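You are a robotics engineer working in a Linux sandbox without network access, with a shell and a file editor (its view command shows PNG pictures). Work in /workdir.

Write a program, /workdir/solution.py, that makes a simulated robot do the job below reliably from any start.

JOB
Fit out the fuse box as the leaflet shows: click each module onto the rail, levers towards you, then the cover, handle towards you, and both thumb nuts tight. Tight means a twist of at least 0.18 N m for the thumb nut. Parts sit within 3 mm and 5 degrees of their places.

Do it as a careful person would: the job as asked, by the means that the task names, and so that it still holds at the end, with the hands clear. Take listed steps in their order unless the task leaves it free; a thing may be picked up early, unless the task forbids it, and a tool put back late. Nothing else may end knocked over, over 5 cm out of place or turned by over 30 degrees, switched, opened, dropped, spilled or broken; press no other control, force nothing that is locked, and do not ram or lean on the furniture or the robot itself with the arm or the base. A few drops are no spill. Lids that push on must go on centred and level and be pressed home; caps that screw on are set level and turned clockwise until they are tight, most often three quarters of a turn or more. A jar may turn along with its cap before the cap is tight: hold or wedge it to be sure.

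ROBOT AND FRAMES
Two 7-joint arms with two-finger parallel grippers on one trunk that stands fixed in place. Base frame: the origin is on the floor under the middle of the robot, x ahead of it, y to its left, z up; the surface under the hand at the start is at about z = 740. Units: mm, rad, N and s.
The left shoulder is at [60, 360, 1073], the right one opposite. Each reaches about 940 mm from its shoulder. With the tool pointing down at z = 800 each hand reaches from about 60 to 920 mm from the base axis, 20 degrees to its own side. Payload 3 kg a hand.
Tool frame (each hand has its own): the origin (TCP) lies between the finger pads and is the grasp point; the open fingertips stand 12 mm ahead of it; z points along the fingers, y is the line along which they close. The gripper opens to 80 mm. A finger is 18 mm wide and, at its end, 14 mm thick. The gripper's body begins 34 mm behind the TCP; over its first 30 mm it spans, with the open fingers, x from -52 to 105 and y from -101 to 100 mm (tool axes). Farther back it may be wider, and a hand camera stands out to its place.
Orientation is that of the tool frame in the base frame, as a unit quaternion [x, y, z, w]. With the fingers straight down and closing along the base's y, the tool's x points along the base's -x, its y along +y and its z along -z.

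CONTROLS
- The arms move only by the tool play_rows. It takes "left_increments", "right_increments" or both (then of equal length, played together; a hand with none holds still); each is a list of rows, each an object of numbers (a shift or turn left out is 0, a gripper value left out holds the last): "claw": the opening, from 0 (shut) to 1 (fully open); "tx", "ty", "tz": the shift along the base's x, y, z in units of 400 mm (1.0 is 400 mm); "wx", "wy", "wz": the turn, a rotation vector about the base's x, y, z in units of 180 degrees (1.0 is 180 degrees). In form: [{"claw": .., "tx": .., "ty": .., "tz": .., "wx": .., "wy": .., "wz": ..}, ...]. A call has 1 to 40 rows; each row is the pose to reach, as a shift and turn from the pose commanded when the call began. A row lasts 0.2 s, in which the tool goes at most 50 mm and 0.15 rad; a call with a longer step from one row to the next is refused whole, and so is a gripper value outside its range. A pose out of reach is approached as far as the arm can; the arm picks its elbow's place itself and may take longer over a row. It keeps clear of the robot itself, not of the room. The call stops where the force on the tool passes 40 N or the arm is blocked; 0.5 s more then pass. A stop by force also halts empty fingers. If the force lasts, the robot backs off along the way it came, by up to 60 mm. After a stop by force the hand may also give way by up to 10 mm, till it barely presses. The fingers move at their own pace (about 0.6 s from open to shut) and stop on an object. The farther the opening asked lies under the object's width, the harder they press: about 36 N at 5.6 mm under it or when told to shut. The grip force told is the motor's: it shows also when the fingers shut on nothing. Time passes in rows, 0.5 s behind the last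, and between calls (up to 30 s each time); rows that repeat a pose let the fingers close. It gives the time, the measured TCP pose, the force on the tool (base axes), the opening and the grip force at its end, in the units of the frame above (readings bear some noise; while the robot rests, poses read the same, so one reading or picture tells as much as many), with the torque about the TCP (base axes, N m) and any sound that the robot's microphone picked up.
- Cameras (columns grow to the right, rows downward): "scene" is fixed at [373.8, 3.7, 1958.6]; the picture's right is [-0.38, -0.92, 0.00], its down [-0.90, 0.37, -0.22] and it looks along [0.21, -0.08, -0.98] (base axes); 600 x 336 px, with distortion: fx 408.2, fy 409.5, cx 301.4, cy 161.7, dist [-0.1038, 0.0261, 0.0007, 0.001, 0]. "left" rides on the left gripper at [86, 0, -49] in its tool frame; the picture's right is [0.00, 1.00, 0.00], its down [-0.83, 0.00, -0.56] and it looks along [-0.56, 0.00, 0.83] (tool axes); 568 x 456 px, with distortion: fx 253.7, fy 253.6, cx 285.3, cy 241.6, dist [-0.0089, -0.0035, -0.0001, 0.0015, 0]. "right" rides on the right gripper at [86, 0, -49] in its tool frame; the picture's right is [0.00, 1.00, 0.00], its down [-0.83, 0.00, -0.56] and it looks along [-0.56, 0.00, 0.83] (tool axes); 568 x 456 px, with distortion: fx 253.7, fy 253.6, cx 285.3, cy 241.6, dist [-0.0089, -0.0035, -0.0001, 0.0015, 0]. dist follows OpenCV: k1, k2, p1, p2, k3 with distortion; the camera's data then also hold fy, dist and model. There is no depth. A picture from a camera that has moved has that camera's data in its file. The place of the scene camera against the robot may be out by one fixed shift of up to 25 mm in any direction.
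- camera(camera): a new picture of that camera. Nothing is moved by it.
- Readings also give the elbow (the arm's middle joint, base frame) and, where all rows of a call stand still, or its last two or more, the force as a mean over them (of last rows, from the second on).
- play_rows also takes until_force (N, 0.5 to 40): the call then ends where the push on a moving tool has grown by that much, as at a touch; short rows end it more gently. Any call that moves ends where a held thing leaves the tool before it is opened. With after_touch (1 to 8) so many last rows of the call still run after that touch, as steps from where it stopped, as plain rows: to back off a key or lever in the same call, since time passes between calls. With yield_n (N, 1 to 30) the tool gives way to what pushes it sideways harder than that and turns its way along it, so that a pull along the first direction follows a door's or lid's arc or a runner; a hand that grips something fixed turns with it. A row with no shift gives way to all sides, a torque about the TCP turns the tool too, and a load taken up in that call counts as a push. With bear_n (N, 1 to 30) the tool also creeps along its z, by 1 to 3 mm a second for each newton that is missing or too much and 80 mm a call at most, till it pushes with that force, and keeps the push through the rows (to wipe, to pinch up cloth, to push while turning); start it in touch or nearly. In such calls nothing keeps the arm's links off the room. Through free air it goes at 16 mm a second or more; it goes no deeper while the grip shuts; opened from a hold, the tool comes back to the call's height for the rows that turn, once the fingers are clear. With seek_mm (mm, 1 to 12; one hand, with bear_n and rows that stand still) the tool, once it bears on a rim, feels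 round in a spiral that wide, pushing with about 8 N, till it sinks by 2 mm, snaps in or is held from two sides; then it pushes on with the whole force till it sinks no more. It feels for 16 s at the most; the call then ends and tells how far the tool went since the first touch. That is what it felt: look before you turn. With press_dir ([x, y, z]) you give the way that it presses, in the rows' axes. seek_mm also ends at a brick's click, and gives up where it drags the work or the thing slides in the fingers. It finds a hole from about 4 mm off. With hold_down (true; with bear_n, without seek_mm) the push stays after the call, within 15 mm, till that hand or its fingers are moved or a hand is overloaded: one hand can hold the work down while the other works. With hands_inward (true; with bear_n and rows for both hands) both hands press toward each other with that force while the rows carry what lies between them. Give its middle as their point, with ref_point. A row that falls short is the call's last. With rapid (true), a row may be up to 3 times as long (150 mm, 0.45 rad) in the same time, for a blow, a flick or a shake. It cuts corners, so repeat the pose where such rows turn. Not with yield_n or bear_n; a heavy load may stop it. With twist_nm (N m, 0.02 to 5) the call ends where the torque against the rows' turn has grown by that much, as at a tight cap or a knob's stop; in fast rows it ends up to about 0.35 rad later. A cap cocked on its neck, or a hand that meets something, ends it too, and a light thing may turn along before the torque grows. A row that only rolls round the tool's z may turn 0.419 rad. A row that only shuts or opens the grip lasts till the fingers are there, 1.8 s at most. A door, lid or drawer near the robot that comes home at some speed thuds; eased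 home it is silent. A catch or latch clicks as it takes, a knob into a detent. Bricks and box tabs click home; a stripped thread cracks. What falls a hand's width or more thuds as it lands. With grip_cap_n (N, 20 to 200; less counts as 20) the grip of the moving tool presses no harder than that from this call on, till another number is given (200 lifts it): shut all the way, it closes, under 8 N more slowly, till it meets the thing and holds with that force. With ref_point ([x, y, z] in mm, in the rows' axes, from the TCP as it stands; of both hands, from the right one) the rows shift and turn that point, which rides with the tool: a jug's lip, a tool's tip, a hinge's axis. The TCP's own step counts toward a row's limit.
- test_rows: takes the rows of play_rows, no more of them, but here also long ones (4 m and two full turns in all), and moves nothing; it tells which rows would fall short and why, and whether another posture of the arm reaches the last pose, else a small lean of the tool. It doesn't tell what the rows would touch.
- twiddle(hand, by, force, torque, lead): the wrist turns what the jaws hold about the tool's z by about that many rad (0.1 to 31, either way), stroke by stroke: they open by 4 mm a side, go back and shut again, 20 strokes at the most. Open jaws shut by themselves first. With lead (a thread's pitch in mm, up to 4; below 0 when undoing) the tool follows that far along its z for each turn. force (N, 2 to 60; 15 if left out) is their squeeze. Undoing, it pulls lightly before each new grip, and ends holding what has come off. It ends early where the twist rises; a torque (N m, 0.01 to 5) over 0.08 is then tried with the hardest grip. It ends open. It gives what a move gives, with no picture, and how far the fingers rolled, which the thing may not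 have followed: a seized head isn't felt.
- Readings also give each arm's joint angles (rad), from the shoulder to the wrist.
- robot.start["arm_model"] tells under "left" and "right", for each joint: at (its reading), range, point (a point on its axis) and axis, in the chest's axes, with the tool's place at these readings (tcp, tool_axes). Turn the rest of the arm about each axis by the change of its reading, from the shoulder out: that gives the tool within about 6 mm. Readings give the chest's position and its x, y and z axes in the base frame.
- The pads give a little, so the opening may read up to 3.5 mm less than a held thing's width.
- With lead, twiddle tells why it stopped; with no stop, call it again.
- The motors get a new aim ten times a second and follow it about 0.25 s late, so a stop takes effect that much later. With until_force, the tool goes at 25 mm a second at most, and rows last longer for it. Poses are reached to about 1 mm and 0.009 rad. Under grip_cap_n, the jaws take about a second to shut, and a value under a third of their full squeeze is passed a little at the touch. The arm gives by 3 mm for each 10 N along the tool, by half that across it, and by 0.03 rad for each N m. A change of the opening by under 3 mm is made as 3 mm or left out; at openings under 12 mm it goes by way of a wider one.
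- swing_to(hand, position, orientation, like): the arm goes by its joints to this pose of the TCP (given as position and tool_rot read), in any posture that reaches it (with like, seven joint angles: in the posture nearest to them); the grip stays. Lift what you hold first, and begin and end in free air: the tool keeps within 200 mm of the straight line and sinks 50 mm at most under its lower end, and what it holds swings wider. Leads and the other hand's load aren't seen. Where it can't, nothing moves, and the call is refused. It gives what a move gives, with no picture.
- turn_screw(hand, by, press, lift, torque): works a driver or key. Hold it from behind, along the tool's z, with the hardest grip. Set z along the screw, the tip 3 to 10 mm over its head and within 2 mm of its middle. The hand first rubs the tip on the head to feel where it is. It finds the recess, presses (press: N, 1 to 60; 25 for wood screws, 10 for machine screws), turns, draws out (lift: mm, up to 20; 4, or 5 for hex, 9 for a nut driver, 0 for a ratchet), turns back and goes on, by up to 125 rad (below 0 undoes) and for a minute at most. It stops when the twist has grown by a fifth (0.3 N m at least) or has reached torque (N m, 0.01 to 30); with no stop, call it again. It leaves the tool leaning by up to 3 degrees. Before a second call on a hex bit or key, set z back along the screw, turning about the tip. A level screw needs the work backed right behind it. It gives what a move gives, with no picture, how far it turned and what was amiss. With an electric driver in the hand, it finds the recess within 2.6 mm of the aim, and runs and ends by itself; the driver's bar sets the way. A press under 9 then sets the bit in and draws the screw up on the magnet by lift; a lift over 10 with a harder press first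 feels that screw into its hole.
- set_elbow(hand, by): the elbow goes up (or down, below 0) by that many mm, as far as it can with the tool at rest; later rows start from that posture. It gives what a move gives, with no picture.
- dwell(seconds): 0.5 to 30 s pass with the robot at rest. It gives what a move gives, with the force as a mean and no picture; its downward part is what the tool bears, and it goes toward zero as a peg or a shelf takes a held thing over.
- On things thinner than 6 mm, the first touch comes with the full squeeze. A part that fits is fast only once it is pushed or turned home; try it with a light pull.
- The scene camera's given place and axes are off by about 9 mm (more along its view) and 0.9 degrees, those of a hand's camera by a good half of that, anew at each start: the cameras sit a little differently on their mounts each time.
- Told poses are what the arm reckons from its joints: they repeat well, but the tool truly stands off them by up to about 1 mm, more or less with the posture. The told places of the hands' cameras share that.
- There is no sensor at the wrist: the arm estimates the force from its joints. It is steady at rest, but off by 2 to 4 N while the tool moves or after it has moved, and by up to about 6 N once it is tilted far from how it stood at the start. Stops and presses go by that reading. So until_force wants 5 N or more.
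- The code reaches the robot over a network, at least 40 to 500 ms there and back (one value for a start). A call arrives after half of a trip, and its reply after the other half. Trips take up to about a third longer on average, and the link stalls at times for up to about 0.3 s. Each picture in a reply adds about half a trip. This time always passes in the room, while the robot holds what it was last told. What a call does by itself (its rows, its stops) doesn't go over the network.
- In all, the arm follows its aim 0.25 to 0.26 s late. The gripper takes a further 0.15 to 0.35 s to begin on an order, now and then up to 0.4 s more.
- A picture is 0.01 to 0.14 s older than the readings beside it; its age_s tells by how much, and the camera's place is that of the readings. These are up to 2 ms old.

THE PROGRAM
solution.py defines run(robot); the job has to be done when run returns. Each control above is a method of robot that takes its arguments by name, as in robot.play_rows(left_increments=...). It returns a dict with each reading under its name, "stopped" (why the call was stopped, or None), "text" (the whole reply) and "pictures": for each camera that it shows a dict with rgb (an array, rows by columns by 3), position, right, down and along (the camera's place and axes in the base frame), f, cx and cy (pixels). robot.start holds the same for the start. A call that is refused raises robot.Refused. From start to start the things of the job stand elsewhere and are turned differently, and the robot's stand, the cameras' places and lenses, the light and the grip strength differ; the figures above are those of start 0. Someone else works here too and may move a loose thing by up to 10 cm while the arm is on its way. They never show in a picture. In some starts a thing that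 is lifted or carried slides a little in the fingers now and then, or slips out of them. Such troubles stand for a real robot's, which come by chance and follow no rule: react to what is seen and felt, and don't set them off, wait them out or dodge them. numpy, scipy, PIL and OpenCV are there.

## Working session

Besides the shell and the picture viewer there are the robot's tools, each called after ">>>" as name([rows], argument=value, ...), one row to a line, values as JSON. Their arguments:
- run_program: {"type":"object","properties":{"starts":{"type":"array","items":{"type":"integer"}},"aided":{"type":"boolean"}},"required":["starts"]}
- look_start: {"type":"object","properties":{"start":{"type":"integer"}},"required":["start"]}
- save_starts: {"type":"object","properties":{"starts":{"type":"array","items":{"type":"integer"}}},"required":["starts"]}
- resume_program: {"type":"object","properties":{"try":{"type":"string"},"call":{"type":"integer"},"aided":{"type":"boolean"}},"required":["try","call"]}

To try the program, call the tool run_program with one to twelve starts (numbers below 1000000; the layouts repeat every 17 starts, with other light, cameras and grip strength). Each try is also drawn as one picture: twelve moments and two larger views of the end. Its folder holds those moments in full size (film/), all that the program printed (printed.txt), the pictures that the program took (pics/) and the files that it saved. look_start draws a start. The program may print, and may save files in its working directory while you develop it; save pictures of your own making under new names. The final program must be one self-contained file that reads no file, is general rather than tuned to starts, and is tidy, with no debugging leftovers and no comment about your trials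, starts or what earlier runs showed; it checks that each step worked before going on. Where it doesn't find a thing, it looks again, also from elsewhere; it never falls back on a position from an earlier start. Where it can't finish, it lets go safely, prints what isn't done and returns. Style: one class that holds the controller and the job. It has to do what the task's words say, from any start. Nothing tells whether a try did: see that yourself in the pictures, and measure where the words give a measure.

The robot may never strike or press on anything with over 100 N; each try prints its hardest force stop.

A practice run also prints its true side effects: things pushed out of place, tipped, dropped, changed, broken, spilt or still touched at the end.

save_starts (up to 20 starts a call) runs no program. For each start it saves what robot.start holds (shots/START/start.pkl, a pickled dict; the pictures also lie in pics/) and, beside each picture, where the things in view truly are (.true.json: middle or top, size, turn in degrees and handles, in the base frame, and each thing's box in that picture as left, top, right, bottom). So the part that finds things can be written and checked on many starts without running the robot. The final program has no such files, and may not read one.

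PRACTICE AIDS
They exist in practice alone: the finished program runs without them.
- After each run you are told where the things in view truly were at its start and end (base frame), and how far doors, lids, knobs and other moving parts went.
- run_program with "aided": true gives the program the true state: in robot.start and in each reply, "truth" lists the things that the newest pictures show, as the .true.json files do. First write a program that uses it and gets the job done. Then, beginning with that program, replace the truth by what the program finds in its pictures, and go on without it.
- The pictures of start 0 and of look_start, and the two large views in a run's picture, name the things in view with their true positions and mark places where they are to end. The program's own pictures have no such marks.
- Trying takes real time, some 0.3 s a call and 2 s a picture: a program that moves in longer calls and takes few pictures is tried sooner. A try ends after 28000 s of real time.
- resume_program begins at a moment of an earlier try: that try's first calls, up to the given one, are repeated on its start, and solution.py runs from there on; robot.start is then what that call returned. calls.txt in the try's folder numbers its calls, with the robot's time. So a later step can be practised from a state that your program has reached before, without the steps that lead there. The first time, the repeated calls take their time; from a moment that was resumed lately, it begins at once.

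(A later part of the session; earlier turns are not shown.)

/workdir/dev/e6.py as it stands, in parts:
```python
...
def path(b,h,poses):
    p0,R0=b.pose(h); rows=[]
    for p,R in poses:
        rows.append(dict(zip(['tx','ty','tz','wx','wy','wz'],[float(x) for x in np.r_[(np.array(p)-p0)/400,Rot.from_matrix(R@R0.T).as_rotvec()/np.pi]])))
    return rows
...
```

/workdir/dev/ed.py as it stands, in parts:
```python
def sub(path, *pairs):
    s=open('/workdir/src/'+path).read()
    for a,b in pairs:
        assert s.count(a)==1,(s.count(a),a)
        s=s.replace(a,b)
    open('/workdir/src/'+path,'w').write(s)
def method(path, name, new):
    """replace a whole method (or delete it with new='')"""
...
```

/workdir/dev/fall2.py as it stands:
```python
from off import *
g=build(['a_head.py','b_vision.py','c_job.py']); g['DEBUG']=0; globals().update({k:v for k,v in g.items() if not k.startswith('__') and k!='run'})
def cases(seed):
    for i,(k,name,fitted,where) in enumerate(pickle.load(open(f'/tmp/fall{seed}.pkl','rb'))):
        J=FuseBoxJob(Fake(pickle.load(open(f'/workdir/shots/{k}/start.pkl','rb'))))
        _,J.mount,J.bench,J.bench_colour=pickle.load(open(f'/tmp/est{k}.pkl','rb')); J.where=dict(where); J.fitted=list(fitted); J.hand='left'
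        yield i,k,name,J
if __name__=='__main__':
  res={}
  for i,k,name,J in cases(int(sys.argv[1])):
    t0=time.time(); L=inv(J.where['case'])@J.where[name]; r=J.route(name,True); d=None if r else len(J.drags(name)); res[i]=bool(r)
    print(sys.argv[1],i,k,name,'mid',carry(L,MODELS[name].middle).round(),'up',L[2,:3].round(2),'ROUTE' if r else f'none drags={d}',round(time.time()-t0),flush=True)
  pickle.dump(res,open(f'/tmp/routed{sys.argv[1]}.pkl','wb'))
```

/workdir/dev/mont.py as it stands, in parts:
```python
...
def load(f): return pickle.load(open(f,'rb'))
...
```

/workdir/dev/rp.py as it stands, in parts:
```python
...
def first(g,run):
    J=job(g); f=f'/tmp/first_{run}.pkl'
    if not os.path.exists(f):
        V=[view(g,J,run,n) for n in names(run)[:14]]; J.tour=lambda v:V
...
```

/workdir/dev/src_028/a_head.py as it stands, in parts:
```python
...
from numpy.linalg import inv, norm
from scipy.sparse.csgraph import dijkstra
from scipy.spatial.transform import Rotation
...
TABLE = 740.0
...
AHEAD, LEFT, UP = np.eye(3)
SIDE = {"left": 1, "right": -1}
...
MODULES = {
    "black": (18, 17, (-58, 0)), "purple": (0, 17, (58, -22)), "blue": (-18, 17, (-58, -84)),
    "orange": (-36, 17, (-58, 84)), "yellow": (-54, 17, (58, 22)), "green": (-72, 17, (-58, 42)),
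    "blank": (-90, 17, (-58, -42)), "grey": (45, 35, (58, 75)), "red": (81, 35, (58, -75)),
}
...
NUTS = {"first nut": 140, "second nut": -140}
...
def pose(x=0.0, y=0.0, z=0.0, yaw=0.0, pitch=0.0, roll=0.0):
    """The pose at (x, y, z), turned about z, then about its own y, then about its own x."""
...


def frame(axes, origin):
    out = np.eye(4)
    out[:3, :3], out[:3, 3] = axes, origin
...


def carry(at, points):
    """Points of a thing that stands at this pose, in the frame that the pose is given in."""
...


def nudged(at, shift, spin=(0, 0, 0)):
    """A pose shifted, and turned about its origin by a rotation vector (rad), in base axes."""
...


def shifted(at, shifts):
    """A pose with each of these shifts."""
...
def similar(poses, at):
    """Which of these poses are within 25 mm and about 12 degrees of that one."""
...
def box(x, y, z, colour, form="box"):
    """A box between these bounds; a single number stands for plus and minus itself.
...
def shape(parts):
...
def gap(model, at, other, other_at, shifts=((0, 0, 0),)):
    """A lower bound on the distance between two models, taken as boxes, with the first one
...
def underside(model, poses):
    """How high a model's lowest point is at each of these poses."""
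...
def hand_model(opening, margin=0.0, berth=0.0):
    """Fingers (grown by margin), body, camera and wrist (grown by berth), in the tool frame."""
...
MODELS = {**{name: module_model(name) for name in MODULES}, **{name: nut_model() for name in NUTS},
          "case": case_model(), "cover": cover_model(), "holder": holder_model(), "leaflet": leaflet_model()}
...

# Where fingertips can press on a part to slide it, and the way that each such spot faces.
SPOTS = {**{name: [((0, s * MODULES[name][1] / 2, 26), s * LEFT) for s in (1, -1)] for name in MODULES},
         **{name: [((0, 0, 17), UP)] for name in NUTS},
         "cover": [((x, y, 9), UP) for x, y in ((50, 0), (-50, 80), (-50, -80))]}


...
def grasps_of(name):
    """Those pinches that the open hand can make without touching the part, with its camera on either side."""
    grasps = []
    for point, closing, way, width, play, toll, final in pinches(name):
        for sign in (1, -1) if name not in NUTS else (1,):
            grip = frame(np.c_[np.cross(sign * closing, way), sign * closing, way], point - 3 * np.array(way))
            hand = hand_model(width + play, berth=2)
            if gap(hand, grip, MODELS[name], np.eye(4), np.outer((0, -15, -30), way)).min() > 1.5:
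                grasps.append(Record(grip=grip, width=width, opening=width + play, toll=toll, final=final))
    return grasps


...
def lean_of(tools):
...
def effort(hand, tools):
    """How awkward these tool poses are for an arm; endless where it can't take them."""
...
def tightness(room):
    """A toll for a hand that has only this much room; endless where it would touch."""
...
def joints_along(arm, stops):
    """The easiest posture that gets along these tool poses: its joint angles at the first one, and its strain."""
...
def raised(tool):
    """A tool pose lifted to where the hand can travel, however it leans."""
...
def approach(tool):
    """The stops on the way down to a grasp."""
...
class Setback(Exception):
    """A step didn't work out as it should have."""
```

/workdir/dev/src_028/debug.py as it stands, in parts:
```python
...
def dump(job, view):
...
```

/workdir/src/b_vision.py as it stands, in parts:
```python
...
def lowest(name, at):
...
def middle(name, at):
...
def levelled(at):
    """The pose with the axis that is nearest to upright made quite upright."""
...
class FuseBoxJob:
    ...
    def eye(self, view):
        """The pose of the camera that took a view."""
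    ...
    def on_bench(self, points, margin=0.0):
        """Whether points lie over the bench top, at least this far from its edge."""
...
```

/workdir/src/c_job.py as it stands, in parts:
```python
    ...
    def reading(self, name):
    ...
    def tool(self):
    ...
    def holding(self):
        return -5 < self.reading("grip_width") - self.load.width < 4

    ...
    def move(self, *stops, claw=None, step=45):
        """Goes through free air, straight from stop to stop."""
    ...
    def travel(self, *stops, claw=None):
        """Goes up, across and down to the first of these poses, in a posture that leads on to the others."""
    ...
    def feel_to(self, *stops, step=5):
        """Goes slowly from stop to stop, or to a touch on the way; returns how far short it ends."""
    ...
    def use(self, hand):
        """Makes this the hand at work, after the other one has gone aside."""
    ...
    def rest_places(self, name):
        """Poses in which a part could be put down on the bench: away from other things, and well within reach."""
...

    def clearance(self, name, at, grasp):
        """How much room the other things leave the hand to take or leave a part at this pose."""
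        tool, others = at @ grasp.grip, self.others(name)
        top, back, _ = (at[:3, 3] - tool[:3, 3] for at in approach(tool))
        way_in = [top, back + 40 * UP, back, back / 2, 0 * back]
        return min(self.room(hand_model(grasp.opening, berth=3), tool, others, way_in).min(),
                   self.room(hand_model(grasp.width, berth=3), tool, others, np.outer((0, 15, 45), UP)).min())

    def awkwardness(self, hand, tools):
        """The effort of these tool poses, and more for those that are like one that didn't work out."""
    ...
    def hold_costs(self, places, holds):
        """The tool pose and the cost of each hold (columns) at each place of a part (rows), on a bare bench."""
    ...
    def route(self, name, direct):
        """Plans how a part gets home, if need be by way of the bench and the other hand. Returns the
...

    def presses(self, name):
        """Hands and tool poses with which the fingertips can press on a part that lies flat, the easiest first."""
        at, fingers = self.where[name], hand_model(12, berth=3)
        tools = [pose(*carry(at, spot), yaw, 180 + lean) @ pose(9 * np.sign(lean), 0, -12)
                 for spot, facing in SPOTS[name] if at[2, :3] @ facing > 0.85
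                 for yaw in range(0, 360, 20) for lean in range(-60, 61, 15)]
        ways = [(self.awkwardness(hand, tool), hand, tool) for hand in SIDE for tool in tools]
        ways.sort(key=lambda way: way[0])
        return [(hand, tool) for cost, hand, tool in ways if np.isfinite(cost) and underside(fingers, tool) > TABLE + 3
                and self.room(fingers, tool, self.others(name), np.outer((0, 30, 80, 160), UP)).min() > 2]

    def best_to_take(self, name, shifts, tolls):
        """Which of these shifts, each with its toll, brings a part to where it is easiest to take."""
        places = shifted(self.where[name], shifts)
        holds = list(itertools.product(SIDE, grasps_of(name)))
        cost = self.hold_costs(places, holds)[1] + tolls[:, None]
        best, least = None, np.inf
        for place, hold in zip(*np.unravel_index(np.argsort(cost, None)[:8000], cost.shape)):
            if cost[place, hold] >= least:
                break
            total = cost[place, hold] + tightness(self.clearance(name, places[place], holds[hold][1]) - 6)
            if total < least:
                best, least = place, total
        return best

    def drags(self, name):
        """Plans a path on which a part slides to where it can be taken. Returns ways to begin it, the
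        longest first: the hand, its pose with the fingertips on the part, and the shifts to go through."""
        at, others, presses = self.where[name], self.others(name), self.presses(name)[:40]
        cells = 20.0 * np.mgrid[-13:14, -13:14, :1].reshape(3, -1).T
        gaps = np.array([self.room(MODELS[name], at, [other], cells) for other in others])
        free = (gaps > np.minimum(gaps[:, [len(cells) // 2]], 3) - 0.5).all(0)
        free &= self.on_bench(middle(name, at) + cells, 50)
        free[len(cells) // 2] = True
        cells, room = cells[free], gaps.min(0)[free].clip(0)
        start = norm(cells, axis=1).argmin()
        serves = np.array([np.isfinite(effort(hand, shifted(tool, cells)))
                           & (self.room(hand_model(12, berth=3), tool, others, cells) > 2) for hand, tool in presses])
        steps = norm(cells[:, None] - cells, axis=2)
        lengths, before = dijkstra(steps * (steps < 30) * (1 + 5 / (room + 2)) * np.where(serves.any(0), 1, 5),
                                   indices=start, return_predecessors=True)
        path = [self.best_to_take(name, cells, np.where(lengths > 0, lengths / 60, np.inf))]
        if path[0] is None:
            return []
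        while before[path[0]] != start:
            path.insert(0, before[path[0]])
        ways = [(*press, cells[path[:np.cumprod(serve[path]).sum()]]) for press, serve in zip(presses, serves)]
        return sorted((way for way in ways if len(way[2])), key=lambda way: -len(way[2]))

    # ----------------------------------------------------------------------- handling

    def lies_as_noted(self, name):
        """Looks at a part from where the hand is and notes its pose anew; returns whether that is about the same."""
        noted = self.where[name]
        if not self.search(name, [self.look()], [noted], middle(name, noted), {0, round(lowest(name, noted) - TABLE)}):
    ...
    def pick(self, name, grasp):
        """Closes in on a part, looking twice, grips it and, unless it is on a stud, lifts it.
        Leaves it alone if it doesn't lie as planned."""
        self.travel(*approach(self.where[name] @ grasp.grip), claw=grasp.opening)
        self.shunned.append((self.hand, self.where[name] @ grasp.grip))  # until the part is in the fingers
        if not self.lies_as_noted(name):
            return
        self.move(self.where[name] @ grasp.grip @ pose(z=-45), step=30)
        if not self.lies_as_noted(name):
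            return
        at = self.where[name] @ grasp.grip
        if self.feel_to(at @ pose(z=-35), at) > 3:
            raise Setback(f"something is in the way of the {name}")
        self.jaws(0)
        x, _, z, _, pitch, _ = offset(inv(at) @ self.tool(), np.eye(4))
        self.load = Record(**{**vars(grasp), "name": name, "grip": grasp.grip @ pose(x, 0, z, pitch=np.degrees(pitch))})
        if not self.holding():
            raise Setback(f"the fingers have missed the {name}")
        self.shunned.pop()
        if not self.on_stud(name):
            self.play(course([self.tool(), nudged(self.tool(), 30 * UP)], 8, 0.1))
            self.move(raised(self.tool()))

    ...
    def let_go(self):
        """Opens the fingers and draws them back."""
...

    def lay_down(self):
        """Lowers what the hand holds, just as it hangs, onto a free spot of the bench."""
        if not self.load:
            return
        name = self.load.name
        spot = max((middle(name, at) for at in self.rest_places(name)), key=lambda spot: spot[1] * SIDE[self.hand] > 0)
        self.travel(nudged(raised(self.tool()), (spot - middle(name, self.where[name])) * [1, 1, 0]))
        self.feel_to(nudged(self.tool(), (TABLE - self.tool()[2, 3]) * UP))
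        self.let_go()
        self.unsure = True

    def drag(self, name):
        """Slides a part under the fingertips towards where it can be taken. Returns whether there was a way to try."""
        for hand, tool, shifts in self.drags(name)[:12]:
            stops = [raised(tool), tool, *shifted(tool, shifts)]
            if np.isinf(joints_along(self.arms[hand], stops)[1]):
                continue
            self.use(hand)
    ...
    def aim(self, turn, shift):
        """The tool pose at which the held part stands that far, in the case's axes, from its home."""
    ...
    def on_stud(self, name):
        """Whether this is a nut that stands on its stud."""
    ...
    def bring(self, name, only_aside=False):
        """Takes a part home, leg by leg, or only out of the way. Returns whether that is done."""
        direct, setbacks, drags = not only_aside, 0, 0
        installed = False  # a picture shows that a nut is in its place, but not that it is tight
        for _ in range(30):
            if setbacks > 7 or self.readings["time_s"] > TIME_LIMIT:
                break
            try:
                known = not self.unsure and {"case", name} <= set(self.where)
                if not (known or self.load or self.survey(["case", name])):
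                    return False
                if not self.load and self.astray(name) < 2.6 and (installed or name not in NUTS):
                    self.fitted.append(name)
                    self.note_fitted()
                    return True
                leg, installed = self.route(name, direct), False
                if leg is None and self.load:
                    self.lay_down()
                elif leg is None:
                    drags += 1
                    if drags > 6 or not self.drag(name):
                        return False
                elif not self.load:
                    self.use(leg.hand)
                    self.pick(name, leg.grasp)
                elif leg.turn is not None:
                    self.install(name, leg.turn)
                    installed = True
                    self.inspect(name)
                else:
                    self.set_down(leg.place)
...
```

```bash
cd /workdir/dev; export OMP_NUM_THREADS=1 OPENBLAS_NUM_THREADS=1; ls /tmp/est*.pkl | tr '\n' ' '; for f in /tmp/est*.pkl; do n=$(basename $f .pkl); n=${n#est}; k=$((n%17)); [ -e /tmp/est$k.pkl ] || cp $f /tmp/est$k.pkl; done
time (python3 fall.py 1 45 & python3 fall.py 2 45; wait)
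time (python3 fall2.py 1 >/tmp/f1.txt & python3 fall2.py 2 > /tmp/f2.txt; wait); cat /tmp/f1.txt /tmp/f2.txt
```

```text
/tmp/est17.pkl /tmp/est18.pkl /tmp/est19.pkl /tmp/est20.pkl /tmp/est21.pkl /tmp/est22.pkl /tmp/est23.pkl /tmp/est24.pkl /tmp/est25.pkl /tmp/est26.pkl /tmp/est27.pkl /tmp/est28.pkl /tmp/est29.pkl /tmp/est30.pkl /tmp/est31.pkl /tmp/est32.pkl /tmp/est33.pkl 1 0 8 yellow mid [142. -15.   9.] up [-0.  1. -0.] none drags=0 2
1 1 15 blank mid [   7. -113.   62.] up [-0.78 -0.63  0.  ] ROUTE 1
1 2 8 black mid [-27.  66.  32.] up [ 0.15 -0.99 -0.02] none drags=40 4
1 3 9 blue mid [-30. -51.  32.] up [ 0.13 -0.99 -0.09] none drags=0 2
1 4 7 blank mid [ -51. -157.   74.] up [-0.  1. -0.] ROUTE 1
1 5 11 blank mid [  29. -224.    8.] up [-0. -1. -0.] none drags=20 1
1 6 14 blank mid [137. -64.   9.] up [-0.  1.  0.] none drags=0 1
1 7 13 black mid [-0. 24. 34.] up [0. 1. 0.] ROUTE 1
1 8 4 blue mid [-32. -35.  52.] up [-0.7  -0.72  0.  ] none drags=0 2
1 9 16 blank mid [-70. -27.  74.] up [ 0.    1.   -0.01] ROUTE 1
1 10 3 yellow mid [-26. -92.  32.] up [ 0.   -0.98  0.18] none drags=0 2
1 11 15 grey mid [-41. -16.  93.] up [0.73 0.68 0.  ] ROUTE 1
1 12 5 blank mid [134. -99.  34.] up [-0.  0.  1.] ROUTE 1
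1 13 9 yellow mid [  23. -120.   60.] up [-0.13 -0.    0.99] ROUTE 1
1 14 12 grey mid [18. 76. 65.] up [ 1.   -0.01 -0.  ] ROUTE 1
1 15 9 blank mid [-126.  -15.   16.] up [ 0.18 -0.98  0.  ] ROUTE 1
1 16 8 grey mid [ -0. 103.  57.] up [-0. -0.  1.] ROUTE 0
1 17 16 red mid [  4. 207.  40.] up [ 1. -0.  0.] ROUTE 1
1 18 14 red mid [134.  20.  18.] up [ 0. -1.  0.] none drags=0 1
1 19 6 purple mid [24. 62. 56.] up [-0.58  0.13 -0.81] none drags=0 1
1 20 0 blank mid [  38. -112.   65.] up [ 0.44 -0.73 -0.52] none drags=0 2
1 21 6 grey mid [41. 12. 91.] up [0.   0.63 0.78] ROUTE 1
1 22 13 orange mid [  6. -69.  34.] up [ 0. -1. -0.] none drags=0 3
1 23 10 green mid [ -6. -98.  38.] up [ 0.06 -0.95  0.3 ] none drags=0 2
1 24 6 blank mid [ 137. -130.    9.] up [ 0. -1.  0.] none drags=0 1
1 25 10 grey mid [127.  -0.  25.] up [-0.03  0.98  0.21] ROUTE 1
1 26 8 orange mid [39. 46. 78.] up [-0.84 -0.51 -0.18] ROUTE 1
1 27 0 black mid [-30.  -6.  32.] up [-0.06  0.99 -0.14] none drags=0 4
1 28 1 blue mid [ 23. -59.  65.] up [0.97 0.08 0.21] ROUTE 1
1 29 7 grey mid [-32.  69.  63.] up [-0.99  0.07  0.14] ROUTE 1
1 30 9 grey mid [151.  61.  18.] up [ 0. -1. -0.] none drags=0 1
1 31 10 black mid [-2. 56. 34.] up [ 0. -1. -0.] ROUTE 1
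1 32 14 yellow mid [-26. -89.  32.] up [ 0.15 -0.99  0.01] none drags=0 2
1 33 5 green mid [  0. -76.  57.] up [-0.  0.  1.] ROUTE 1
1 34 6 yellow mid [-115.   22.   16.] up [-0.   -0.97  0.24] ROUTE 1
1 35 8 purple mid [ 5. 74. 34.] up [ 0. -1.  0.] none drags=0 2
1 36 12 blue mid [130.   9.  35.] up [-0.23 -0.   -0.97] none drags=0 1
1 37 16 grey mid [-29.  86.  41.] up [ 0.13 -0.99 -0.09] none drags=0 3
1 38 4 green mid [  28. -112.   50.] up [-0.   -0.62  0.78] none drags=0 1
1 39 8 blank mid [ -37. -112.   65.] up [ 0.64 -0.54  0.55] none drags=0 2
1 40 1 blank mid [ -20. -109.   52.] up [0.13 0.65 0.75] ROUTE 1
1 41 1 yellow mid [  2. -93.  34.] up [-0.  1.  0.] none drags=0 2
1 42 11 yellow mid [139. -99.   8.] up [-0.  1.  0.] none drags=0 1
1 43 4 blank mid [  28. -117.   60.] up [0.58 0.69 0.44] none drags=0 2
1 44 11 grey mid [-26.  86.  41.] up [ 0.16 -0.99 -0.03] none drags=0 3
2 0 14 blue mid [128. -44.  15.] up [-0.17  0.98 -0.  ] none drags=0 2
2 1 14 black mid [13. 64. 34.] up [ 0.  1. -0.] none drags=0 3
2 2 3 purple mid [-30.  75.  32.] up [-0.05 -0.99 -0.13] none drags=0 2
2 3 8 green mid [ -31. -100.   32.] up [-0.11  0.99 -0.1 ] none drags=0 2
2 4 1 purple mid [-25. -59.  65.] up [ 1.    0.01 -0.03] ROUTE 1
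2 5 4 blank mid [106. -45.  48.] up [-0.39 -0.77 -0.51] none drags=0 2
2 6 8 purple mid [135.  16.   9.] up [-0. -1.  0.] none drags=1 1
2 7 5 yellow mid [ 46. -30.  74.] up [-0.21 -0.36 -0.91] none drags=0 2
2 8 9 yellow mid [23. 60. 55.] up [0.53 0.81 0.24] none drags=0 2
2 9 12 grey mid [19. 72. 62.] up [ 0.78  0.04 -0.63] ROUTE 1
2 10 14 blank mid [ -0. -52. 122.] up [-0.03  0.01  1.  ] ROUTE 1
2 11 1 grey mid [ 7. 82. 65.] up [-1. -0. -0.] ROUTE 1
2 12 16 orange mid [135.   9.  15.] up [-0.13 -0.99 -0.1 ] none drags=1 2
2 13 16 black mid [ 9. 26. 34.] up [-0.  1.  0.] ROUTE 1
2 14 10 red mid [-57. 189.  40.] up [-0.73 -0.35 -0.58] ROUTE 1
2 15 4 purple mid [ 17. -35.  34.] up [-0.    1.   -0.01] none drags=0 2
2 16 7 orange mid [-31. -70.  32.] up [-0.06  0.99 -0.13] none drags=0 2
2 17 3 blue mid [ 10. -47.  34.] up [-0. -1.  0.] none drags=0 2
2 18 15 blue mid [117. -18.  17.] up [-0.    0.97  0.24] none drags=1 3
2 19 3 blank mid [ 43. -74.  78.] up [-0.91  0.42 -0.  ] ROUTE 1
2 20 9 red mid [ 16. 104.  61.] up [-0.79  0.56 -0.27] ROUTE 1
2 21 12 black mid [-31.   5.  32.] up [-0.11 -0.99 -0.1 ] ROUTE 1
2 22 7 blue mid [-30. -43.  58.] up [-1. -0. -0.] ROUTE 1
2 23 2 blue mid [-28. -59.  32.] up [0.   0.99 0.17] none drags=0 2
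2 24 15 green mid [ 144. -116.    9.] up [-0. -1.  0.] none drags=1 1
2 25 11 yellow mid [-28. -90.  32.] up [ 0.15 -0.99 -0.  ] none drags=0 2
2 26 11 blue mid [ 41. -45.  58.] up [ 1.    0.01 -0.  ] ROUTE 1
2 27 11 green mid [10. 66. 34.] up [-0.01  1.   -0.  ] none drags=0 2
2 28 0 purple mid [-28.  74.  32.] up [-0.15 -0.99 -0.02] none drags=0 2
2 29 0 black mid [-27.  -5.  32.] up [ 0.14  0.99 -0.06] ROUTE 1
2 30 10 blue mid [148. -31.   9.] up [-0. -1. -0.] none drags=0 2
2 31 14 orange mid [123. -23.  16.] up [-0.18  0.98 -0.02] none drags=0 2
2 32 16 blue mid [27. 56. 56.] up [ 0.61  0.   -0.79] none drags=0 1
2 33 7 grey mid [17. 77. 43.] up [-0.    0.97  0.26] none drags=0 3
2 34 10 yellow mid [-29. -87.  32.] up [0.   0.99 0.17] none drags=0 2
2 35 11 orange mid [15. 62. 60.] up [0.13 0.   0.99] ROUTE 1
2 36 14 grey mid [138.  79.  40.] up [-1.  0.  0.] none drags=0 1
2 37 5 grey mid [  9.  -5. 125.] up [-0.  0. -1.] ROUTE 1
2 38 9 yellow mid [47. 11. 73.] up [-0.11  0.42 -0.9 ] ROUTE 1
2 39 7 orange mid [ 16. -75.  34.] up [-0. -1. -0.] none drags=0 3
2 40 8 orange mid [ -0. -79.  57.] up [-0. -0.  1.] ROUTE 0
2 41 16 yellow mid [-28. -90.  32.] up [-0.01 -0.99  0.17] none drags=0 2
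2 42 9 purple mid [139. -11.   9.] up [-0. -1.  0.] none drags=0 0
2 43 12 blue mid [-29. -52.  32.] up [-0.01 -0.99  0.16] none drags=0 2
2 44 1 grey mid [-4. 67. 65.] up [ 1.  0. -0.] ROUTE 1
real	0m57.717s
user	1m49.884s
sys	0m0.442s

real	1m7.841s
user	2m6.769s
sys	0m4.081s
```

```bash
cd /workdir/dev; export OMP_NUM_THREADS=1 OPENBLAS_NUM_THREADS=1; cat > /tmp/e.py <<'E'
import sys; sys.path.insert(0,'/workdir/dev')
from ed import *
sub('a_head.py',
("from scipy.sparse.csgraph","from scipy.optimize import minimize\nfrom scipy.sparse.csgraph"),
("""toll=toll, final=final))
    return grasps
""","""toll=toll, final=final,
                                     leeway=0))
    return grasps


def varied(grasp, change):
    \"\"\"A grasp shifted and turned in the tool's axes and opened wider or less wide, only good for lifting.\"\"\"
    opening = int(np.clip(round(grasp.opening + change[6]), grasp.width + 4, 80))
    return Record(grip=grasp.grip @ pose(*change[:6]), width=grasp.width, opening=opening, final=False, leeway=8)


def bite(name, grasp):
    \"\"\"By how much the pad that has the less hold overlaps the part, up to 8.\"\"\"
    sweeps = [box(9, ((grasp.width / 2 - 8) * s, grasp.opening / 2 * s), (-7, 12), "black") for s in (1, -1)]
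    return -max(gap(shape([sweep]), grasp.grip, MODELS[name], np.eye(4))[0] for sweep in sweeps)
"""))
sub('c_job.py',
("""        return -5 < self.reading("grip_width") - self.load.width < 4""",
 """        return -5 - self.load.leeway < self.reading("grip_width") - self.load.width < 4 + self.load.leeway"""),
("def clearance(self, name, at, grasp):","def clearance(self, name, at, grasp, berth=3):"),
("hand_model(grasp.opening, berth=3), tool, others, way_in","hand_model(grasp.opening, berth=berth), tool, others, way_in"),
("hand_model(grasp.width, berth=3), tool, others, np.outer","hand_model(grasp.width, berth=berth), tool, others, np.outer"),
("""    def presses(self, name):""",'''    def shortfalls(self, name, grasp):
        """By how much a grasp lacks room among the other things, room round the part itself, and bite."""
        at, hand = self.where[name], hand_model(grasp.opening, berth=1)
        room = min(self.clearance(name, at, grasp, berth=1), underside(hand, at @ grasp.grip) - TABLE)
        play = gap(hand, grasp.grip, MODELS[name], np.eye(4), np.outer((0, -15, -30), grasp.grip[:3, 2])).min()
        return np.maximum([2.5 - room, 3 - play, (7 - bite(name, grasp)) / 1.6], 0)

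    def tight_hold(self, name):
        """For a part that is hemmed in: a hand, and a grasp that has room by being shallow and askew, or None."""
        def cost(change, hand, grasp):
            grasp = varied(grasp, change)
            toll = self.awkwardness(hand, self.where[name] @ grasp.grip) + (change[3] / 15) ** 2 + (change[5] / 20) ** 2
            return min(toll, 1e4) + np.sum(self.shortfalls(name, grasp) ** 2)

        start = np.r_[0, 0, -3, 0, 0, 0, 0]
        simplex = start + np.vstack([np.zeros(7), np.diag([4, 2, 3, 10, 10, 10, -4])])
        holds = [(hand, grasp) for hand in SIDE for grasp in grasps_of(name)
                 if np.isfinite(effort(hand, self.where[name] @ grasp.grip))]
        holds.sort(key=lambda hold: cost(start, *hold))
        best, least, tried = None, np.inf, []
        for hand, grasp in holds:
            if least < 4 or len(tried) == 14:
                break
            if any(hand == which and similar(grasp.grip, grip) for which, grip in tried):
                continue
            tried.append((hand, grasp.grip))
            found = minimize(cost, start, (hand, grasp), "Nelder-Mead", options={"initial_simplex": simplex, "maxfev": 250})
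            grasp = varied(grasp, found.x)
            if (found.fun < least and self.shortfalls(name, grasp).max() < 2.2 and np.abs(found.x[[3, 5]]).max() < 28
                    and np.isfinite(joints_along(self.arms[hand], approach(self.where[name] @ grasp.grip))[1])):
                best, least = (hand, grasp), found.fun
        return best

    def presses(self, name):'''))
E
python3 /tmp/e.py; cat > fall3.py <<'E'
from fall2 import *
seed=int(sys.argv[1]); routed=pickle.load(open(f'/tmp/routed{seed}.pkl','rb')); res={}
only=list(map(int,sys.argv[2:]))
for i,k,name,J in cases(seed):
    if routed[i] or only and i not in only: continue
    t0=time.time(); L=inv(J.where['case'])@J.where[name]; h=J.tight_hold(name); res[i]=bool(h); s='none'
    if h: t=J.where[name]@h[1].grip; s=f"TIGHT {h[0]} w{h[1].width}/{h[1].opening} lean {lean_of(t):.0f} short {J.shortfalls(name,h[1])} grip {h[1].grip[:3,3].round()}"
    print(seed,i,k,name,'mid',carry(L,MODELS[name].middle).round(),'up',L[2,:3].round(2),s,round(time.time()-t0),flush=True)
if not only: pickle.dump(res,open(f'/tmp/tight{seed}.pkl','wb'))
E
time (python3 fall3.py 1 >/tmp/f1.txt & python3 fall3.py 2 > /tmp/f2.txt; wait); cat /tmp/f1.txt /tmp/f2.txt
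```

```text
1 0 8 yellow mid [142. -15.   9.] up [-0.  1. -0.] TIGHT right w46/58 lean 9 short [0.34 0.26 0.48] grip [-40.  13.  25.] 3
1 2 8 black mid [-27.  66.  32.] up [ 0.15 -0.99 -0.02] TIGHT left w46/61 lean 15 short [0.   0.   0.01] grip [ 37. -12.  23.] 2
1 3 9 blue mid [-30. -51.  32.] up [ 0.13 -0.99 -0.09] none 9
1 5 11 blank mid [  29. -224.    8.] up [-0. -1. -0.] TIGHT right w46/56 lean 12 short [0.04 0.01 0.05] grip [ 34. -11.  22.] 1
1 6 14 blank mid [137. -64.   9.] up [-0.  1.  0.] none 8
1 8 4 blue mid [-32. -35.  52.] up [-0.7  -0.72  0.  ] TIGHT right w46/63 lean 60 short [0.64 0.15 1.01] grip [-38. -14.  25.] 1
1 10 3 yellow mid [-26. -92.  32.] up [ 0.   -0.98  0.18] none 12
1 18 14 red mid [134.  20.  18.] up [ 0. -1.  0.] none 5
1 19 6 purple mid [24. 62. 56.] up [-0.58  0.13 -0.81] TIGHT left w17/41 lean 41 short [0. 0. 0.] grip [-9. -0. 21.] 2
1 20 0 blank mid [  38. -112.   65.] up [ 0.44 -0.73 -0.52] TIGHT right w46/77 lean 24 short [0.04 0.   0.09] grip [27. -6. 20.] 2
1 22 13 orange mid [  6. -69.  34.] up [ 0. -1. -0.] TIGHT right w45/53 lean 15 short [0.01 0.01 0.  ] grip [ -0. -13.  61.] 2
1 23 10 green mid [ -6. -98.  38.] up [ 0.06 -0.95  0.3 ] TIGHT right w45/54 lean 19 short [0.57 0.47 0.28] grip [ -0. -12.  60.] 2
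1 24 6 blank mid [ 137. -130.    9.] up [ 0. -1.  0.] none 0
1 27 0 black mid [-30.  -6.  32.] up [-0.06  0.99 -0.14] TIGHT right w46/58 lean 7 short [0. 0. 0.] grip [-40.   8.  24.] 1
1 30 9 grey mid [151.  61.  18.] up [ 0. -1. -0.] TIGHT right w46/66 lean 25 short [1.75 0.69 1.93] grip [ 35. -28.  23.] 6
1 32 14 yellow mid [-26. -89.  32.] up [ 0.15 -0.99  0.01] TIGHT right w46/56 lean 6 short [1.71 1.61 0.49] grip [-30. -14.  25.] 11
1 35 8 purple mid [ 5. 74. 34.] up [ 0. -1.  0.] TIGHT right w45/56 lean 21 short [0.   0.   0.02] grip [ -1. -16.  65.] 1
1 36 12 blue mid [130.   9.  35.] up [-0.23 -0.   -0.97] TIGHT right w17/26 lean 13 short [0. 0. 0.] grip [-30.   1.  25.] 1
1 37 16 grey mid [-29.  86.  41.] up [ 0.13 -0.99 -0.09] TIGHT right w46/54 lean 4 short [0.51 0.65 0.  ] grip [ 35. -16.  22.] 2
1 38 4 green mid [  28. -112.   50.] up [-0.   -0.62  0.78] TIGHT right w45/58 lean 9 short [0. 0. 0.] grip [ 1. -9. 70.] 1
1 39 8 blank mid [ -37. -112.   65.] up [ 0.64 -0.54  0.55] TIGHT right w17/35 lean 28 short [0. 0. 0.] grip [27.  2. 44.] 2
1 41 1 yellow mid [  2. -93.  34.] up [-0.  1.  0.] TIGHT right w45/53 lean 3 short [0. 0. 0.] grip [-1. 14. 60.] 1
1 42 11 yellow mid [139. -99.   8.] up [-0.  1.  0.] none 9
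1 43 4 blank mid [  28. -117.   60.] up [0.58 0.69 0.44] TIGHT right w17/27 lean 34 short [0.02 0.03 0.02] grip [41.  3. 53.] 6
1 44 11 grey mid [-26.  86.  41.] up [ 0.16 -0.99 -0.03] TIGHT left w46/53 lean 7 short [0.32 0.15 0.  ] grip [ 43. -12.  24.] 2
2 0 14 blue mid [128. -44.  15.] up [-0.17  0.98 -0.  ] none 9
2 1 14 black mid [13. 64. 34.] up [ 0.  1. -0.] TIGHT left w46/57 lean 3 short [0.35 0.25 0.1 ] grip [32. 10. 25.] 1
2 2 3 purple mid [-30.  75.  32.] up [-0.05 -0.99 -0.13] TIGHT right w46/54 lean 26 short [1.31 1.46 1.05] grip [-31. -16.  23.] 12
2 3 8 green mid [ -31. -100.   32.] up [-0.11  0.99 -0.1 ] none 12
2 5 4 blank mid [106. -45.  48.] up [-0.39 -0.77 -0.51] TIGHT left w46/59 lean 57 short [1.03 0.   1.35] grip [-45. -10.  22.] 14
2 6 8 purple mid [135.  16.   9.] up [-0. -1.  0.] TIGHT right w46/57 lean 11 short [0.88 0.26 0.72] grip [-34. -15.  21.] 1
2 7 5 yellow mid [ 46. -30.  74.] up [-0.21 -0.36 -0.91] TIGHT right w17/26 lean 18 short [0. 0. 0.] grip [29.  0. 22.] 1
2 8 9 yellow mid [23. 60. 55.] up [0.53 0.81 0.24] TIGHT left w45/49 lean 41 short [0.74 0.   1.71] grip [ 4. 16. 74.] 13
2 12 16 orange mid [135.   9.  15.] up [-0.13 -0.99 -0.1 ] TIGHT right w46/58 lean 4 short [0.14 0.04 0.06] grip [-28. -14.  24.] 1
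2 15 4 purple mid [ 17. -35.  34.] up [-0.    1.   -0.01] TIGHT right w46/55 lean 15 short [0.03 0.06 0.07] grip [-37.  12.  21.] 1
2 16 7 orange mid [-31. -70.  32.] up [-0.06  0.99 -0.13] none 10
2 17 3 blue mid [ 10. -47.  34.] up [-0. -1.  0.] TIGHT right w46/57 lean 21 short [0.52 0.21 1.04] grip [-35. -16.  23.] 1
2 18 15 blue mid [117. -18.  17.] up [-0.    0.97  0.24] TIGHT right w45/54 lean 2 short [0.   0.01 0.  ] grip [ 1. 13. 64.] 1
2 23 2 blue mid [-28. -59.  32.] up [0.   0.99 0.17] none 9
2 24 15 green mid [ 144. -116.    9.] up [-0. -1.  0.] TIGHT right w45/57 lean 24 short [0.   0.   0.02] grip [  2. -13.  57.] 8
2 25 11 yellow mid [-28. -90.  32.] up [ 0.15 -0.99 -0.  ] none 10
2 27 11 green mid [10. 66. 34.] up [-0.01  1.   -0.  ] TIGHT right w46/56 lean 20 short [0.26 0.   0.46] grip [-35.  15.  22.] 1
2 28 0 purple mid [-28.  74.  32.] up [-0.15 -0.99 -0.02] TIGHT right w46/56 lean 14 short [1.   0.   1.07] grip [-41. -13.  23.] 4
2 30 10 blue mid [148. -31.   9.] up [-0. -1. -0.] TIGHT right w46/55 lean 0 short [0. 0. 0.] grip [-35.  -8.  24.] 1
2 31 14 orange mid [123. -23.  16.] up [-0.18  0.98 -0.02] none 9
2 32 16 blue mid [27. 56. 56.] up [ 0.61  0.   -0.79] TIGHT right w17/27 lean 0 short [0. 0. 0.] grip [ 7.  0. 10.] 1
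2 33 7 grey mid [17. 77. 43.] up [-0.    0.97  0.26] TIGHT left w45/53 lean 9 short [0.04 0.01 0.03] grip [-0. 22. 60.] 2
2 34 10 yellow mid [-29. -87.  32.] up [0.   0.99 0.17] none 11
2 36 14 grey mid [138.  79.  40.] up [-1.  0.  0.] none 0
2 39 7 orange mid [ 16. -75.  34.] up [-0. -1. -0.] TIGHT right w46/54 lean 7 short [0.   0.   0.01] grip [ 34. -12.  23.] 1
2 41 16 yellow mid [-28. -90.  32.] up [-0.01 -0.99  0.17] none 10
2 42 9 purple mid [139. -11.   9.] up [-0. -1.  0.] none 0
2 43 12 blue mid [-29. -52.  32.] up [-0.01 -0.99  0.16] none 8
real	2m36.647s
user	4m3.631s
sys	0m0.246s
```

```bash
cd /workdir/dev; export OMP_NUM_THREADS=1 OPENBLAS_NUM_THREADS=1; cat > /tmp/e.py <<'E'
import sys; sys.path.insert(0,'/workdir/dev')
from ed import *
sub('a_head.py',
("""# Where fingertips can press on a part to slide it, and the way that each such spot faces.
SPOTS = {**{name: [((0, s * MODULES[name][1] / 2, 26), s * LEFT) for s in (1, -1)] for name in MODULES},
         **{name: [((0, 0, 17), UP)] for name in NUTS},
         "cover": [((x, y, 9), UP) for x, y in ((50, 0), (-50, 80), (-50, -80))]}
""","""# Where fingertips can press on a part to slide it, the way that each such spot faces, and its toll.
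SPOTS = {**{name: [((x, s * MODULES[name][1] / 2, z), s * LEFT, toll) for s in (1, -1)
                   for x, z, toll in ((0, 28, 0), (0, 13, 1), (0, 57, 2), (30, 26, 2), (-30, 26, 2))] for name in MODULES},
         **{name: [((0, 0, 17), UP, 0)] for name in NUTS},
         "cover": [((x, y, 9), UP, 0) for x, y in ((50, 0), (-50, 80), (-50, -80))]}
"""))
method('c_job.py','tight_hold','''
    def tight_hold(self, name):
        """For a part that is hemmed in: a hand, a grasp that has room by being shallow and askew, and its cost."""
        def cost(change, hand, grasp):
            grasp = varied(grasp, change)
            toll = self.awkwardness(hand, self.where[name] @ grasp.grip) + (change[3] / 15) ** 2 + (change[5] / 20) ** 2
            return min(toll, 1e4) + np.sum(self.shortfalls(name, grasp) ** 2)

        start = np.r_[0, 0, -3, 0, 0, 0, 0]
        options = {"initial_simplex": start + np.vstack([np.zeros(7), np.diag([4, 2, 3, 10, 10, 10, -4])]), "maxfev": 250}
        holds = [(hand, grasp) for hand in SIDE for grasp in grasps_of(name)
                 if np.isfinite(effort(hand, self.where[name] @ grasp.grip)) and not self.on_stud(name)]
        best, tried = Record(hand=None, grasp=None, cost=np.inf), []
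        for hand, usual in sorted(holds, key=lambda hold: cost(start, *hold)):
            if best.cost < 3 or len(tried) == 14:
                break
            if any(hand == which and similar(usual.grip, grip) for which, grip in tried):
                continue
            tried.append((hand, usual.grip))
            found = minimize(cost, start, (hand, usual), "Nelder-Mead", options=options)
            grasp = varied(usual, found.x)
            if (found.fun < best.cost and self.shortfalls(name, grasp).max() < 2.2 and np.abs(found.x[[3, 5]]).max() < 28
                    and np.isfinite(joints_along(self.arms[hand], approach(self.where[name] @ grasp.grip))[1])):
                best = Record(hand=hand, grasp=grasp, cost=found.fun)
        return best
''')
method('c_job.py','presses','''
    def presses(self, name):
        """Hands and tool poses with which the fingertips can press on a part that lies flat, the easiest first.
        They lean by less than 45 degrees, since beyond that their bare backs would bear and slip."""
        at, fingers = self.where[name], hand_model(12, berth=1)
        tools = [(toll, pose(*carry(at, spot), yaw, 180 + lean) @ pose(9 * np.sign(lean), 0, -12))
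                 for spot, facing, toll in SPOTS[name] if at[2, :3] @ facing > 0.85
                 for yaw in range(0, 360, 15) for lean in range(-42, 43, 14)]
        ways = [(toll + self.awkwardness(hand, tool), hand, tool) for hand in SIDE for toll, tool in tools]
        ways.sort(key=lambda way: way[0])
        return ((hand, tool) for cost, hand, tool in ways if np.isfinite(cost) and underside(fingers, tool) > TABLE + 3
                and self.room(fingers, tool, self.others(name), np.outer((0, 30, 80, 160), UP)).min() > 2)
''')
method('c_job.py','best_to_take','''
    def best_to_take(self, name, places, tolls):
        """Which of these places, each with its toll, is the easiest to take a part from."""
        holds = list(itertools.product(SIDE, grasps_of(name)))
        cost = self.hold_costs(places, holds)[1] + tolls[:, None]
        best, least = None, np.inf
        for place, hold in zip(*np.unravel_index(np.argsort(cost, None)[:8000], cost.shape)):
            if cost[place, hold] >= least:
                break
            total = cost[place, hold] + max(8.5 - self.clearance(name, places[place], holds[hold][1]), 0) ** 2
            if total < least:
                best, least = place, total
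        return best
''')
method('c_job.py','drags','''
    def drags(self, name):
        """Plans a path on which a part slides to where it can be taken. Returns ways to begin it, the
        longest first: the hand, its pose with the fingertips on the part, and the shifts to go through."""
        at, others, presses = self.where[name], self.others(name), list(itertools.islice(self.presses(name), 60))
        if not presses:
            return []
        flat = nudged(levelled(at), middle(name, at) - middle(name, levelled(at)))
        flat = nudged(flat, (lowest(name, flat) - lowest(name, at)) * UP)  # it rides up onto what it leans on
        cells = 20.0 * np.mgrid[-13:14, -13:14, :1].reshape(3, -1).T
        gaps = np.array([self.room(MODELS[name], flat, [other], cells) for other in others])
        free = (gaps > np.minimum(gaps[:, [len(cells) // 2]], 3) - 0.5).all(0)
        free &= self.on_bench(middle(name, at) + cells, 50)
        free[len(cells) // 2] = True
        cells, room = cells[free], gaps.min(0)[free].clip(0)
        start = norm(cells, axis=1).argmin()
        serves = np.array([np.isfinite(effort(hand, shifted(tool, cells)))
                           & (self.room(hand_model(12, berth=1), tool, others, cells) > 2) for hand, tool in presses])
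        steps = norm(cells[:, None] - cells, axis=2)
        lengths, before = dijkstra(steps * (steps < 30) * (1 + 5 / (room + 2)) * np.where(serves.any(0), 1, 5),
                                   indices=start, return_predecessors=True)
        path = [self.best_to_take(name, shifted(flat, cells), np.where(lengths > 0, lengths / 60, np.inf))]
        if path[0] is None:
            return []
        while before[path[0]] != start:
            path.insert(0, before[path[0]])
        ways = [(*press, cells[path[:np.cumprod(serve[path]).sum()]]) for press, serve in zip(presses, serves)]
        return sorted((way for way in ways if len(way[2])), key=lambda way: -len(way[2]))
''')
method('c_job.py','lay_down','''
    def lay_down(self):
        """Lowers what the hand holds, just as it hangs, onto a free spot of the bench."""
        def cost(at):
            tight = tightness(self.clearance(name, at, self.load))
            return min(self.awkwardness(self.hand, at @ self.load.grip), 100) + min(tight, 50)

        if not self.load:
            return
        name, hanging = self.load.name, self.where[self.load.name]
        shifts = np.array([middle(name, at) - middle(name, hanging) for at in self.rest_places(name)[::8]])
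        shifts[:, 2] = TABLE - lowest(name, hanging)
        self.travel(raised(min(shifted(hanging, shifts), key=cost) @ self.load.grip))
        self.feel_to(nudged(self.tool(), (TABLE - self.tool()[2, 3]) * UP))
        self.let_go()
        self.unsure = True
''')
sub('c_job.py',
("""                self.lies_as_noted(name)
            return True
        return False
""","""                if not self.lies_as_noted(name):
                    self.shunned.append((hand, tool))
            return True
        return False

    def work_free(self, name, may_drag):
        \"\"\"For a part that no usual grasp takes: lifts it out by a tight one, or else slides it.
        Returns whether there was a way to try.\"\"\"
        hold = self.tight_hold(name)
        if hold.cost > 6 and may_drag and self.drag(name):
            return True
        if hold.grasp:
            self.use(hold.hand)
            self.pick(name, hold.grasp)
            self.lay_down()
        return bool(hold.grasp)
"""),
("""                    drags += 1
                    if drags > 6 or not self.drag(name):
                        return False
""","""                    rescues += 1
                    if rescues > 8 or not self.work_free(name, may_drag=rescues % 3 > 0):
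                        return False
"""),
("direct, setbacks, drags = not only_aside, 0, 0","direct, setbacks, rescues = not only_aside, 0, 0"),
)
s=open('/workdir/src/c_job.py').read()
s=s.replace("""    def work_free(self, name, may_drag):
        \"\"\"For a part that no usual grasp takes: lifts it out by a tight one, or else slides it.
        Returns whether there was a way to try.\"\"\"
        hold = self.tight_hold(name)
        if hold.cost > 6 and may_drag and self.drag(name):
            return True
""","""    def work_free(self, name, bold):
        \"\"\"For a part that no usual grasp takes: lifts it out by a tight one, or slides it if that grasp
        is poor, unless told to be bold. Returns whether there was a way to try.\"\"\"
        hold = self.tight_hold(name)
        if (not hold.grasp or hold.cost > 6 and not bold) and self.drag(name):
            return True
""").replace("may_drag=rescues % 3 > 0","bold=rescues % 3 == 0")
open('/workdir/src/c_job.py','w').write(s)
sub('c_job.py',
("""        self.travel(*approach(self.where[name] @ grasp.grip), claw=grasp.opening)
        self.shunned.append((self.hand, self.where[name] @ grasp.grip))  # until the part is in the fingers
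        if not self.lies_as_noted(name):
            return
        self.move(self.where[name] @ grasp.grip @ pose(z=-45), step=30)
        if not self.lies_as_noted(name):
            return
        at = self.where[name] @ grasp.grip
""","""        def aim():  # a tight grasp keeps the turn with which it has room
            at = self.where[name] @ grasp.grip
            return frame(planned[:3, :3], at[:3, 3]) if grasp.leeway else at

        planned = self.where[name] @ grasp.grip
        self.travel(*approach(planned), claw=grasp.opening)
        self.shunned.append((self.hand, planned))  # until the part is in the fingers
        if not self.lies_as_noted(name):
            return
        self.move(aim() @ pose(z=-45), step=30)
        if not self.lies_as_noted(name):
            return
        at = aim()
"""),
("""        if not self.holding():
            raise Setback(f"the fingers have missed the {name}")
""","""        if not self.holding():
            self.let_go()
            raise Setback(f"the fingers have missed the {name}")
"""))
E
python3 /tmp/e.py; cat > fall4.py <<'E'
from fall2 import *
seed=int(sys.argv[1]); tight=pickle.load(open(f'/tmp/tight{seed}.pkl','rb'))
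only=list(map(int,sys.argv[2:]))
for i,k,name,J in cases(seed):
    if tight.get(i,True) or only and i not in only: continue
    t0=time.time(); L=inv(J.where['case'])@J.where[name]; log=[]
    for step in range(3):
        P=len(list(J.presses(name))); D=[d for d in J.drags(name)[:12] if np.isfinite(joints_along(J.arms[d[0]],[raised(d[1]),d[1],*shifted(d[1],d[2])])[1])]
        if not D: log.append(f'presses {P} STUCK'); break
        log.append(f'drag {D[0][2][-1][:2]} lean {lean_of(D[0][1]):.0f}'); at=nudged(J.where[name],D[0][2][-1])
        flat=nudged(levelled(at),middle(name,at)-middle(name,levelled(at))); zs=np.arange(15,-30,-.5); sh=np.outer(zs,UP)
        ok=(J.room(MODELS[name],flat,J.others(name),sh)>-.3)&(underside(MODELS[name],shifted(flat,sh))>TABLE-.3)
        J.where[name]=at if J.room(MODELS[name],at,J.others(name))[0]>-.5 else nudged(flat,sh[max(np.cumprod(ok).sum()-1,0)])
        if J.route(name,True): log.append('ROUTE'); break
        h=J.tight_hold(name)
        if h.grasp: log.append(f'TIGHT {h.cost:.1f}'); break
    print(seed,i,k,name,'case x',round(J.where['case'][0,3]),'mid',carry(L,MODELS[name].middle).round(),*log,round(time.time()-t0),flush=True)
E
time (python3 fall4.py 1 >/tmp/f1.txt & python3 fall4.py 2 > /tmp/f2.txt; wait); cat /tmp/f1.txt /tmp/f2.txt
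```

```text
1 3 9 blue case x 781 mid [-30. -51.  32.] drag [20.  0.] lean 0 TIGHT 0.1 6
1 6 14 blank case x 781 mid [137. -64.   9.] presses 0 STUCK 1
1 10 3 yellow case x 746 mid [-26. -92.  32.] presses 31 STUCK 4
1 18 14 red case x 781 mid [134.  20.  18.] presses 0 STUCK 1
1 24 6 blank case x 781 mid [ 137. -130.    9.] presses 0 STUCK 1
1 42 11 yellow case x 746 mid [139. -99.   8.] presses 0 STUCK 1
2 0 14 blue case x 781 mid [128. -44.  15.] presses 0 STUCK 1
2 3 8 green case x 674 mid [ -31. -100.   32.] presses 26 STUCK 4
2 16 7 orange case x 639 mid [-31. -70.  32.] drag [20.  0.] lean 0 TIGHT 0.0 8
2 23 2 blue case x 674 mid [-28. -59.  32.] drag [40.  0.] lean 28 TIGHT 0.0 8
2 25 11 yellow case x 746 mid [-28. -90.  32.] drag [20.  0.] lean 0 TIGHT 0.9 9
2 31 14 orange case x 781 mid [123. -23.  16.] presses 0 STUCK 1
2 34 10 yellow case x 639 mid [-29. -87.  32.] drag [40.  0.] lean 0 TIGHT 0.0 9
2 36 14 grey case x 781 mid [138.  79.  40.] presses 0 STUCK 0
2 41 16 yellow case x 674 mid [-28. -90.  32.] presses 32 STUCK 4
2 42 9 purple case x 781 mid [139. -11.   9.] presses 0 STUCK 1
2 43 12 blue case x 710 mid [-29. -52.  32.] drag [ 40. -20.] lean 0 TIGHT 0.0 7
real	0m52.943s
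user	1m2.880s
sys	0m3.488s
```

```bash
cd /workdir/dev; export OMP_NUM_THREADS=1 OPENBLAS_NUM_THREADS=1; cat > /tmp/q.py <<'E'
import sys; sys.path.insert(0,'/workdir/dev')
from fall2 import *
for seed,only in ((1,[10]),(2,[3,41])):
  for i,k,name,J in cases(seed):
    if i not in only: continue
    at=J.where[name]; flat = nudged(levelled(at), middle(name, at) - middle(name, levelled(at))); flat = nudged(flat, (lowest(name, flat) - lowest(name, at)) * UP)
    print(seed,i,(inv(J.where['case'])@at).round(2), lowest(name,flat)-TABLE)
    for dy in (-20,-10,0,10,20):
        cells=np.array([(dx,dy,0) for dx in (0,10,20,30,40)],float)
        print(dy,J.room(MODELS[name],flat,['case'],cells),J.room(MODELS[name],flat,J.fitted,cells))
E
python3 /tmp/q.py
```

```text
1 10 [[  0.     0.18   0.98 -63.28]
 [ -1.    -0.     0.   -91.84]
 [  0.    -0.98   0.18  25.28]
 [  0.     0.     0.     1.  ]] 29.39062882931364
-20 [ -2.06  -2.12 -10.3  -19.74 -19.8 ] [27.1  27.11 27.12 27.13 27.14]
-10 [ 4.37 -0.32 -9.68 -9.74 -9.8 ] [17.1  17.11 17.12 17.13 17.14]
0 [4.36 0.38 0.32 0.26 0.2 ] [7.1  7.11 7.12 7.13 7.14]
10 [4.35 4.34 4.34 4.33 2.91] [-2.9  -2.89 -2.88 -2.87 -2.86]
20 [4.34 4.33 4.33 4.32 2.9 ] [-12.9  -12.89 -12.88 -12.87 -12.86]
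2 3 [[  -0.72   -0.15   -0.68   -5.81]
 [  -0.68   -0.      0.73 -127.74]
 [  -0.11    0.99   -0.1    35.34]
 [   0.      0.      0.      1.  ]] 28.609671692743632
-20 [-13.44 -14.03 -20.87 -27.7  -27.98] [20.24 20.23 20.22 20.2  20.19]
-10 [ -7.74  -7.73 -13.56 -20.39 -24.58] [10.24 10.23 10.22 10.2  10.19]
0 [  0.85   0.57  -7.89 -13.09 -17.75] [0.24 0.23 0.22 0.2  0.19]
10 [  0.84   2.12  -4.95 -11.79  -8.87] [-8.3  -9.77 -9.78 -9.8  -9.81]
20 [ 0.83  3.47  2.35 -3.01 -7.54] [-16.7  -18.31 -18.33 -19.8  -19.81]
2 41 [[ -0.08   0.17   0.98 -64.45]
 [ -1.    -0.    -0.08 -86.42]
 [ -0.01  -0.99   0.17  25.65]
 [  0.     0.     0.     1.  ]] 29.49341568089767
-20 [ -2.52  -2.26  -7.02 -16.98 -17.24] [23.78 22.94 22.2  22.14 22.13]
-10 [ 0.99  3.79 -6.18 -8.1  -7.27] [13.82 12.98 12.24 12.14 12.13]
0 [0.98 4.4  1.89 1.9  2.69] [3.85 3.01 2.27 2.14 2.13]
10 [0.97 4.4  4.4  4.4  3.01] [-6.11 -6.95 -7.46 -7.86 -7.87]
20 [0.97 4.4  4.4  4.4  3.01] [-16.08 -16.92 -17.46 -17.47 -17.87]
```

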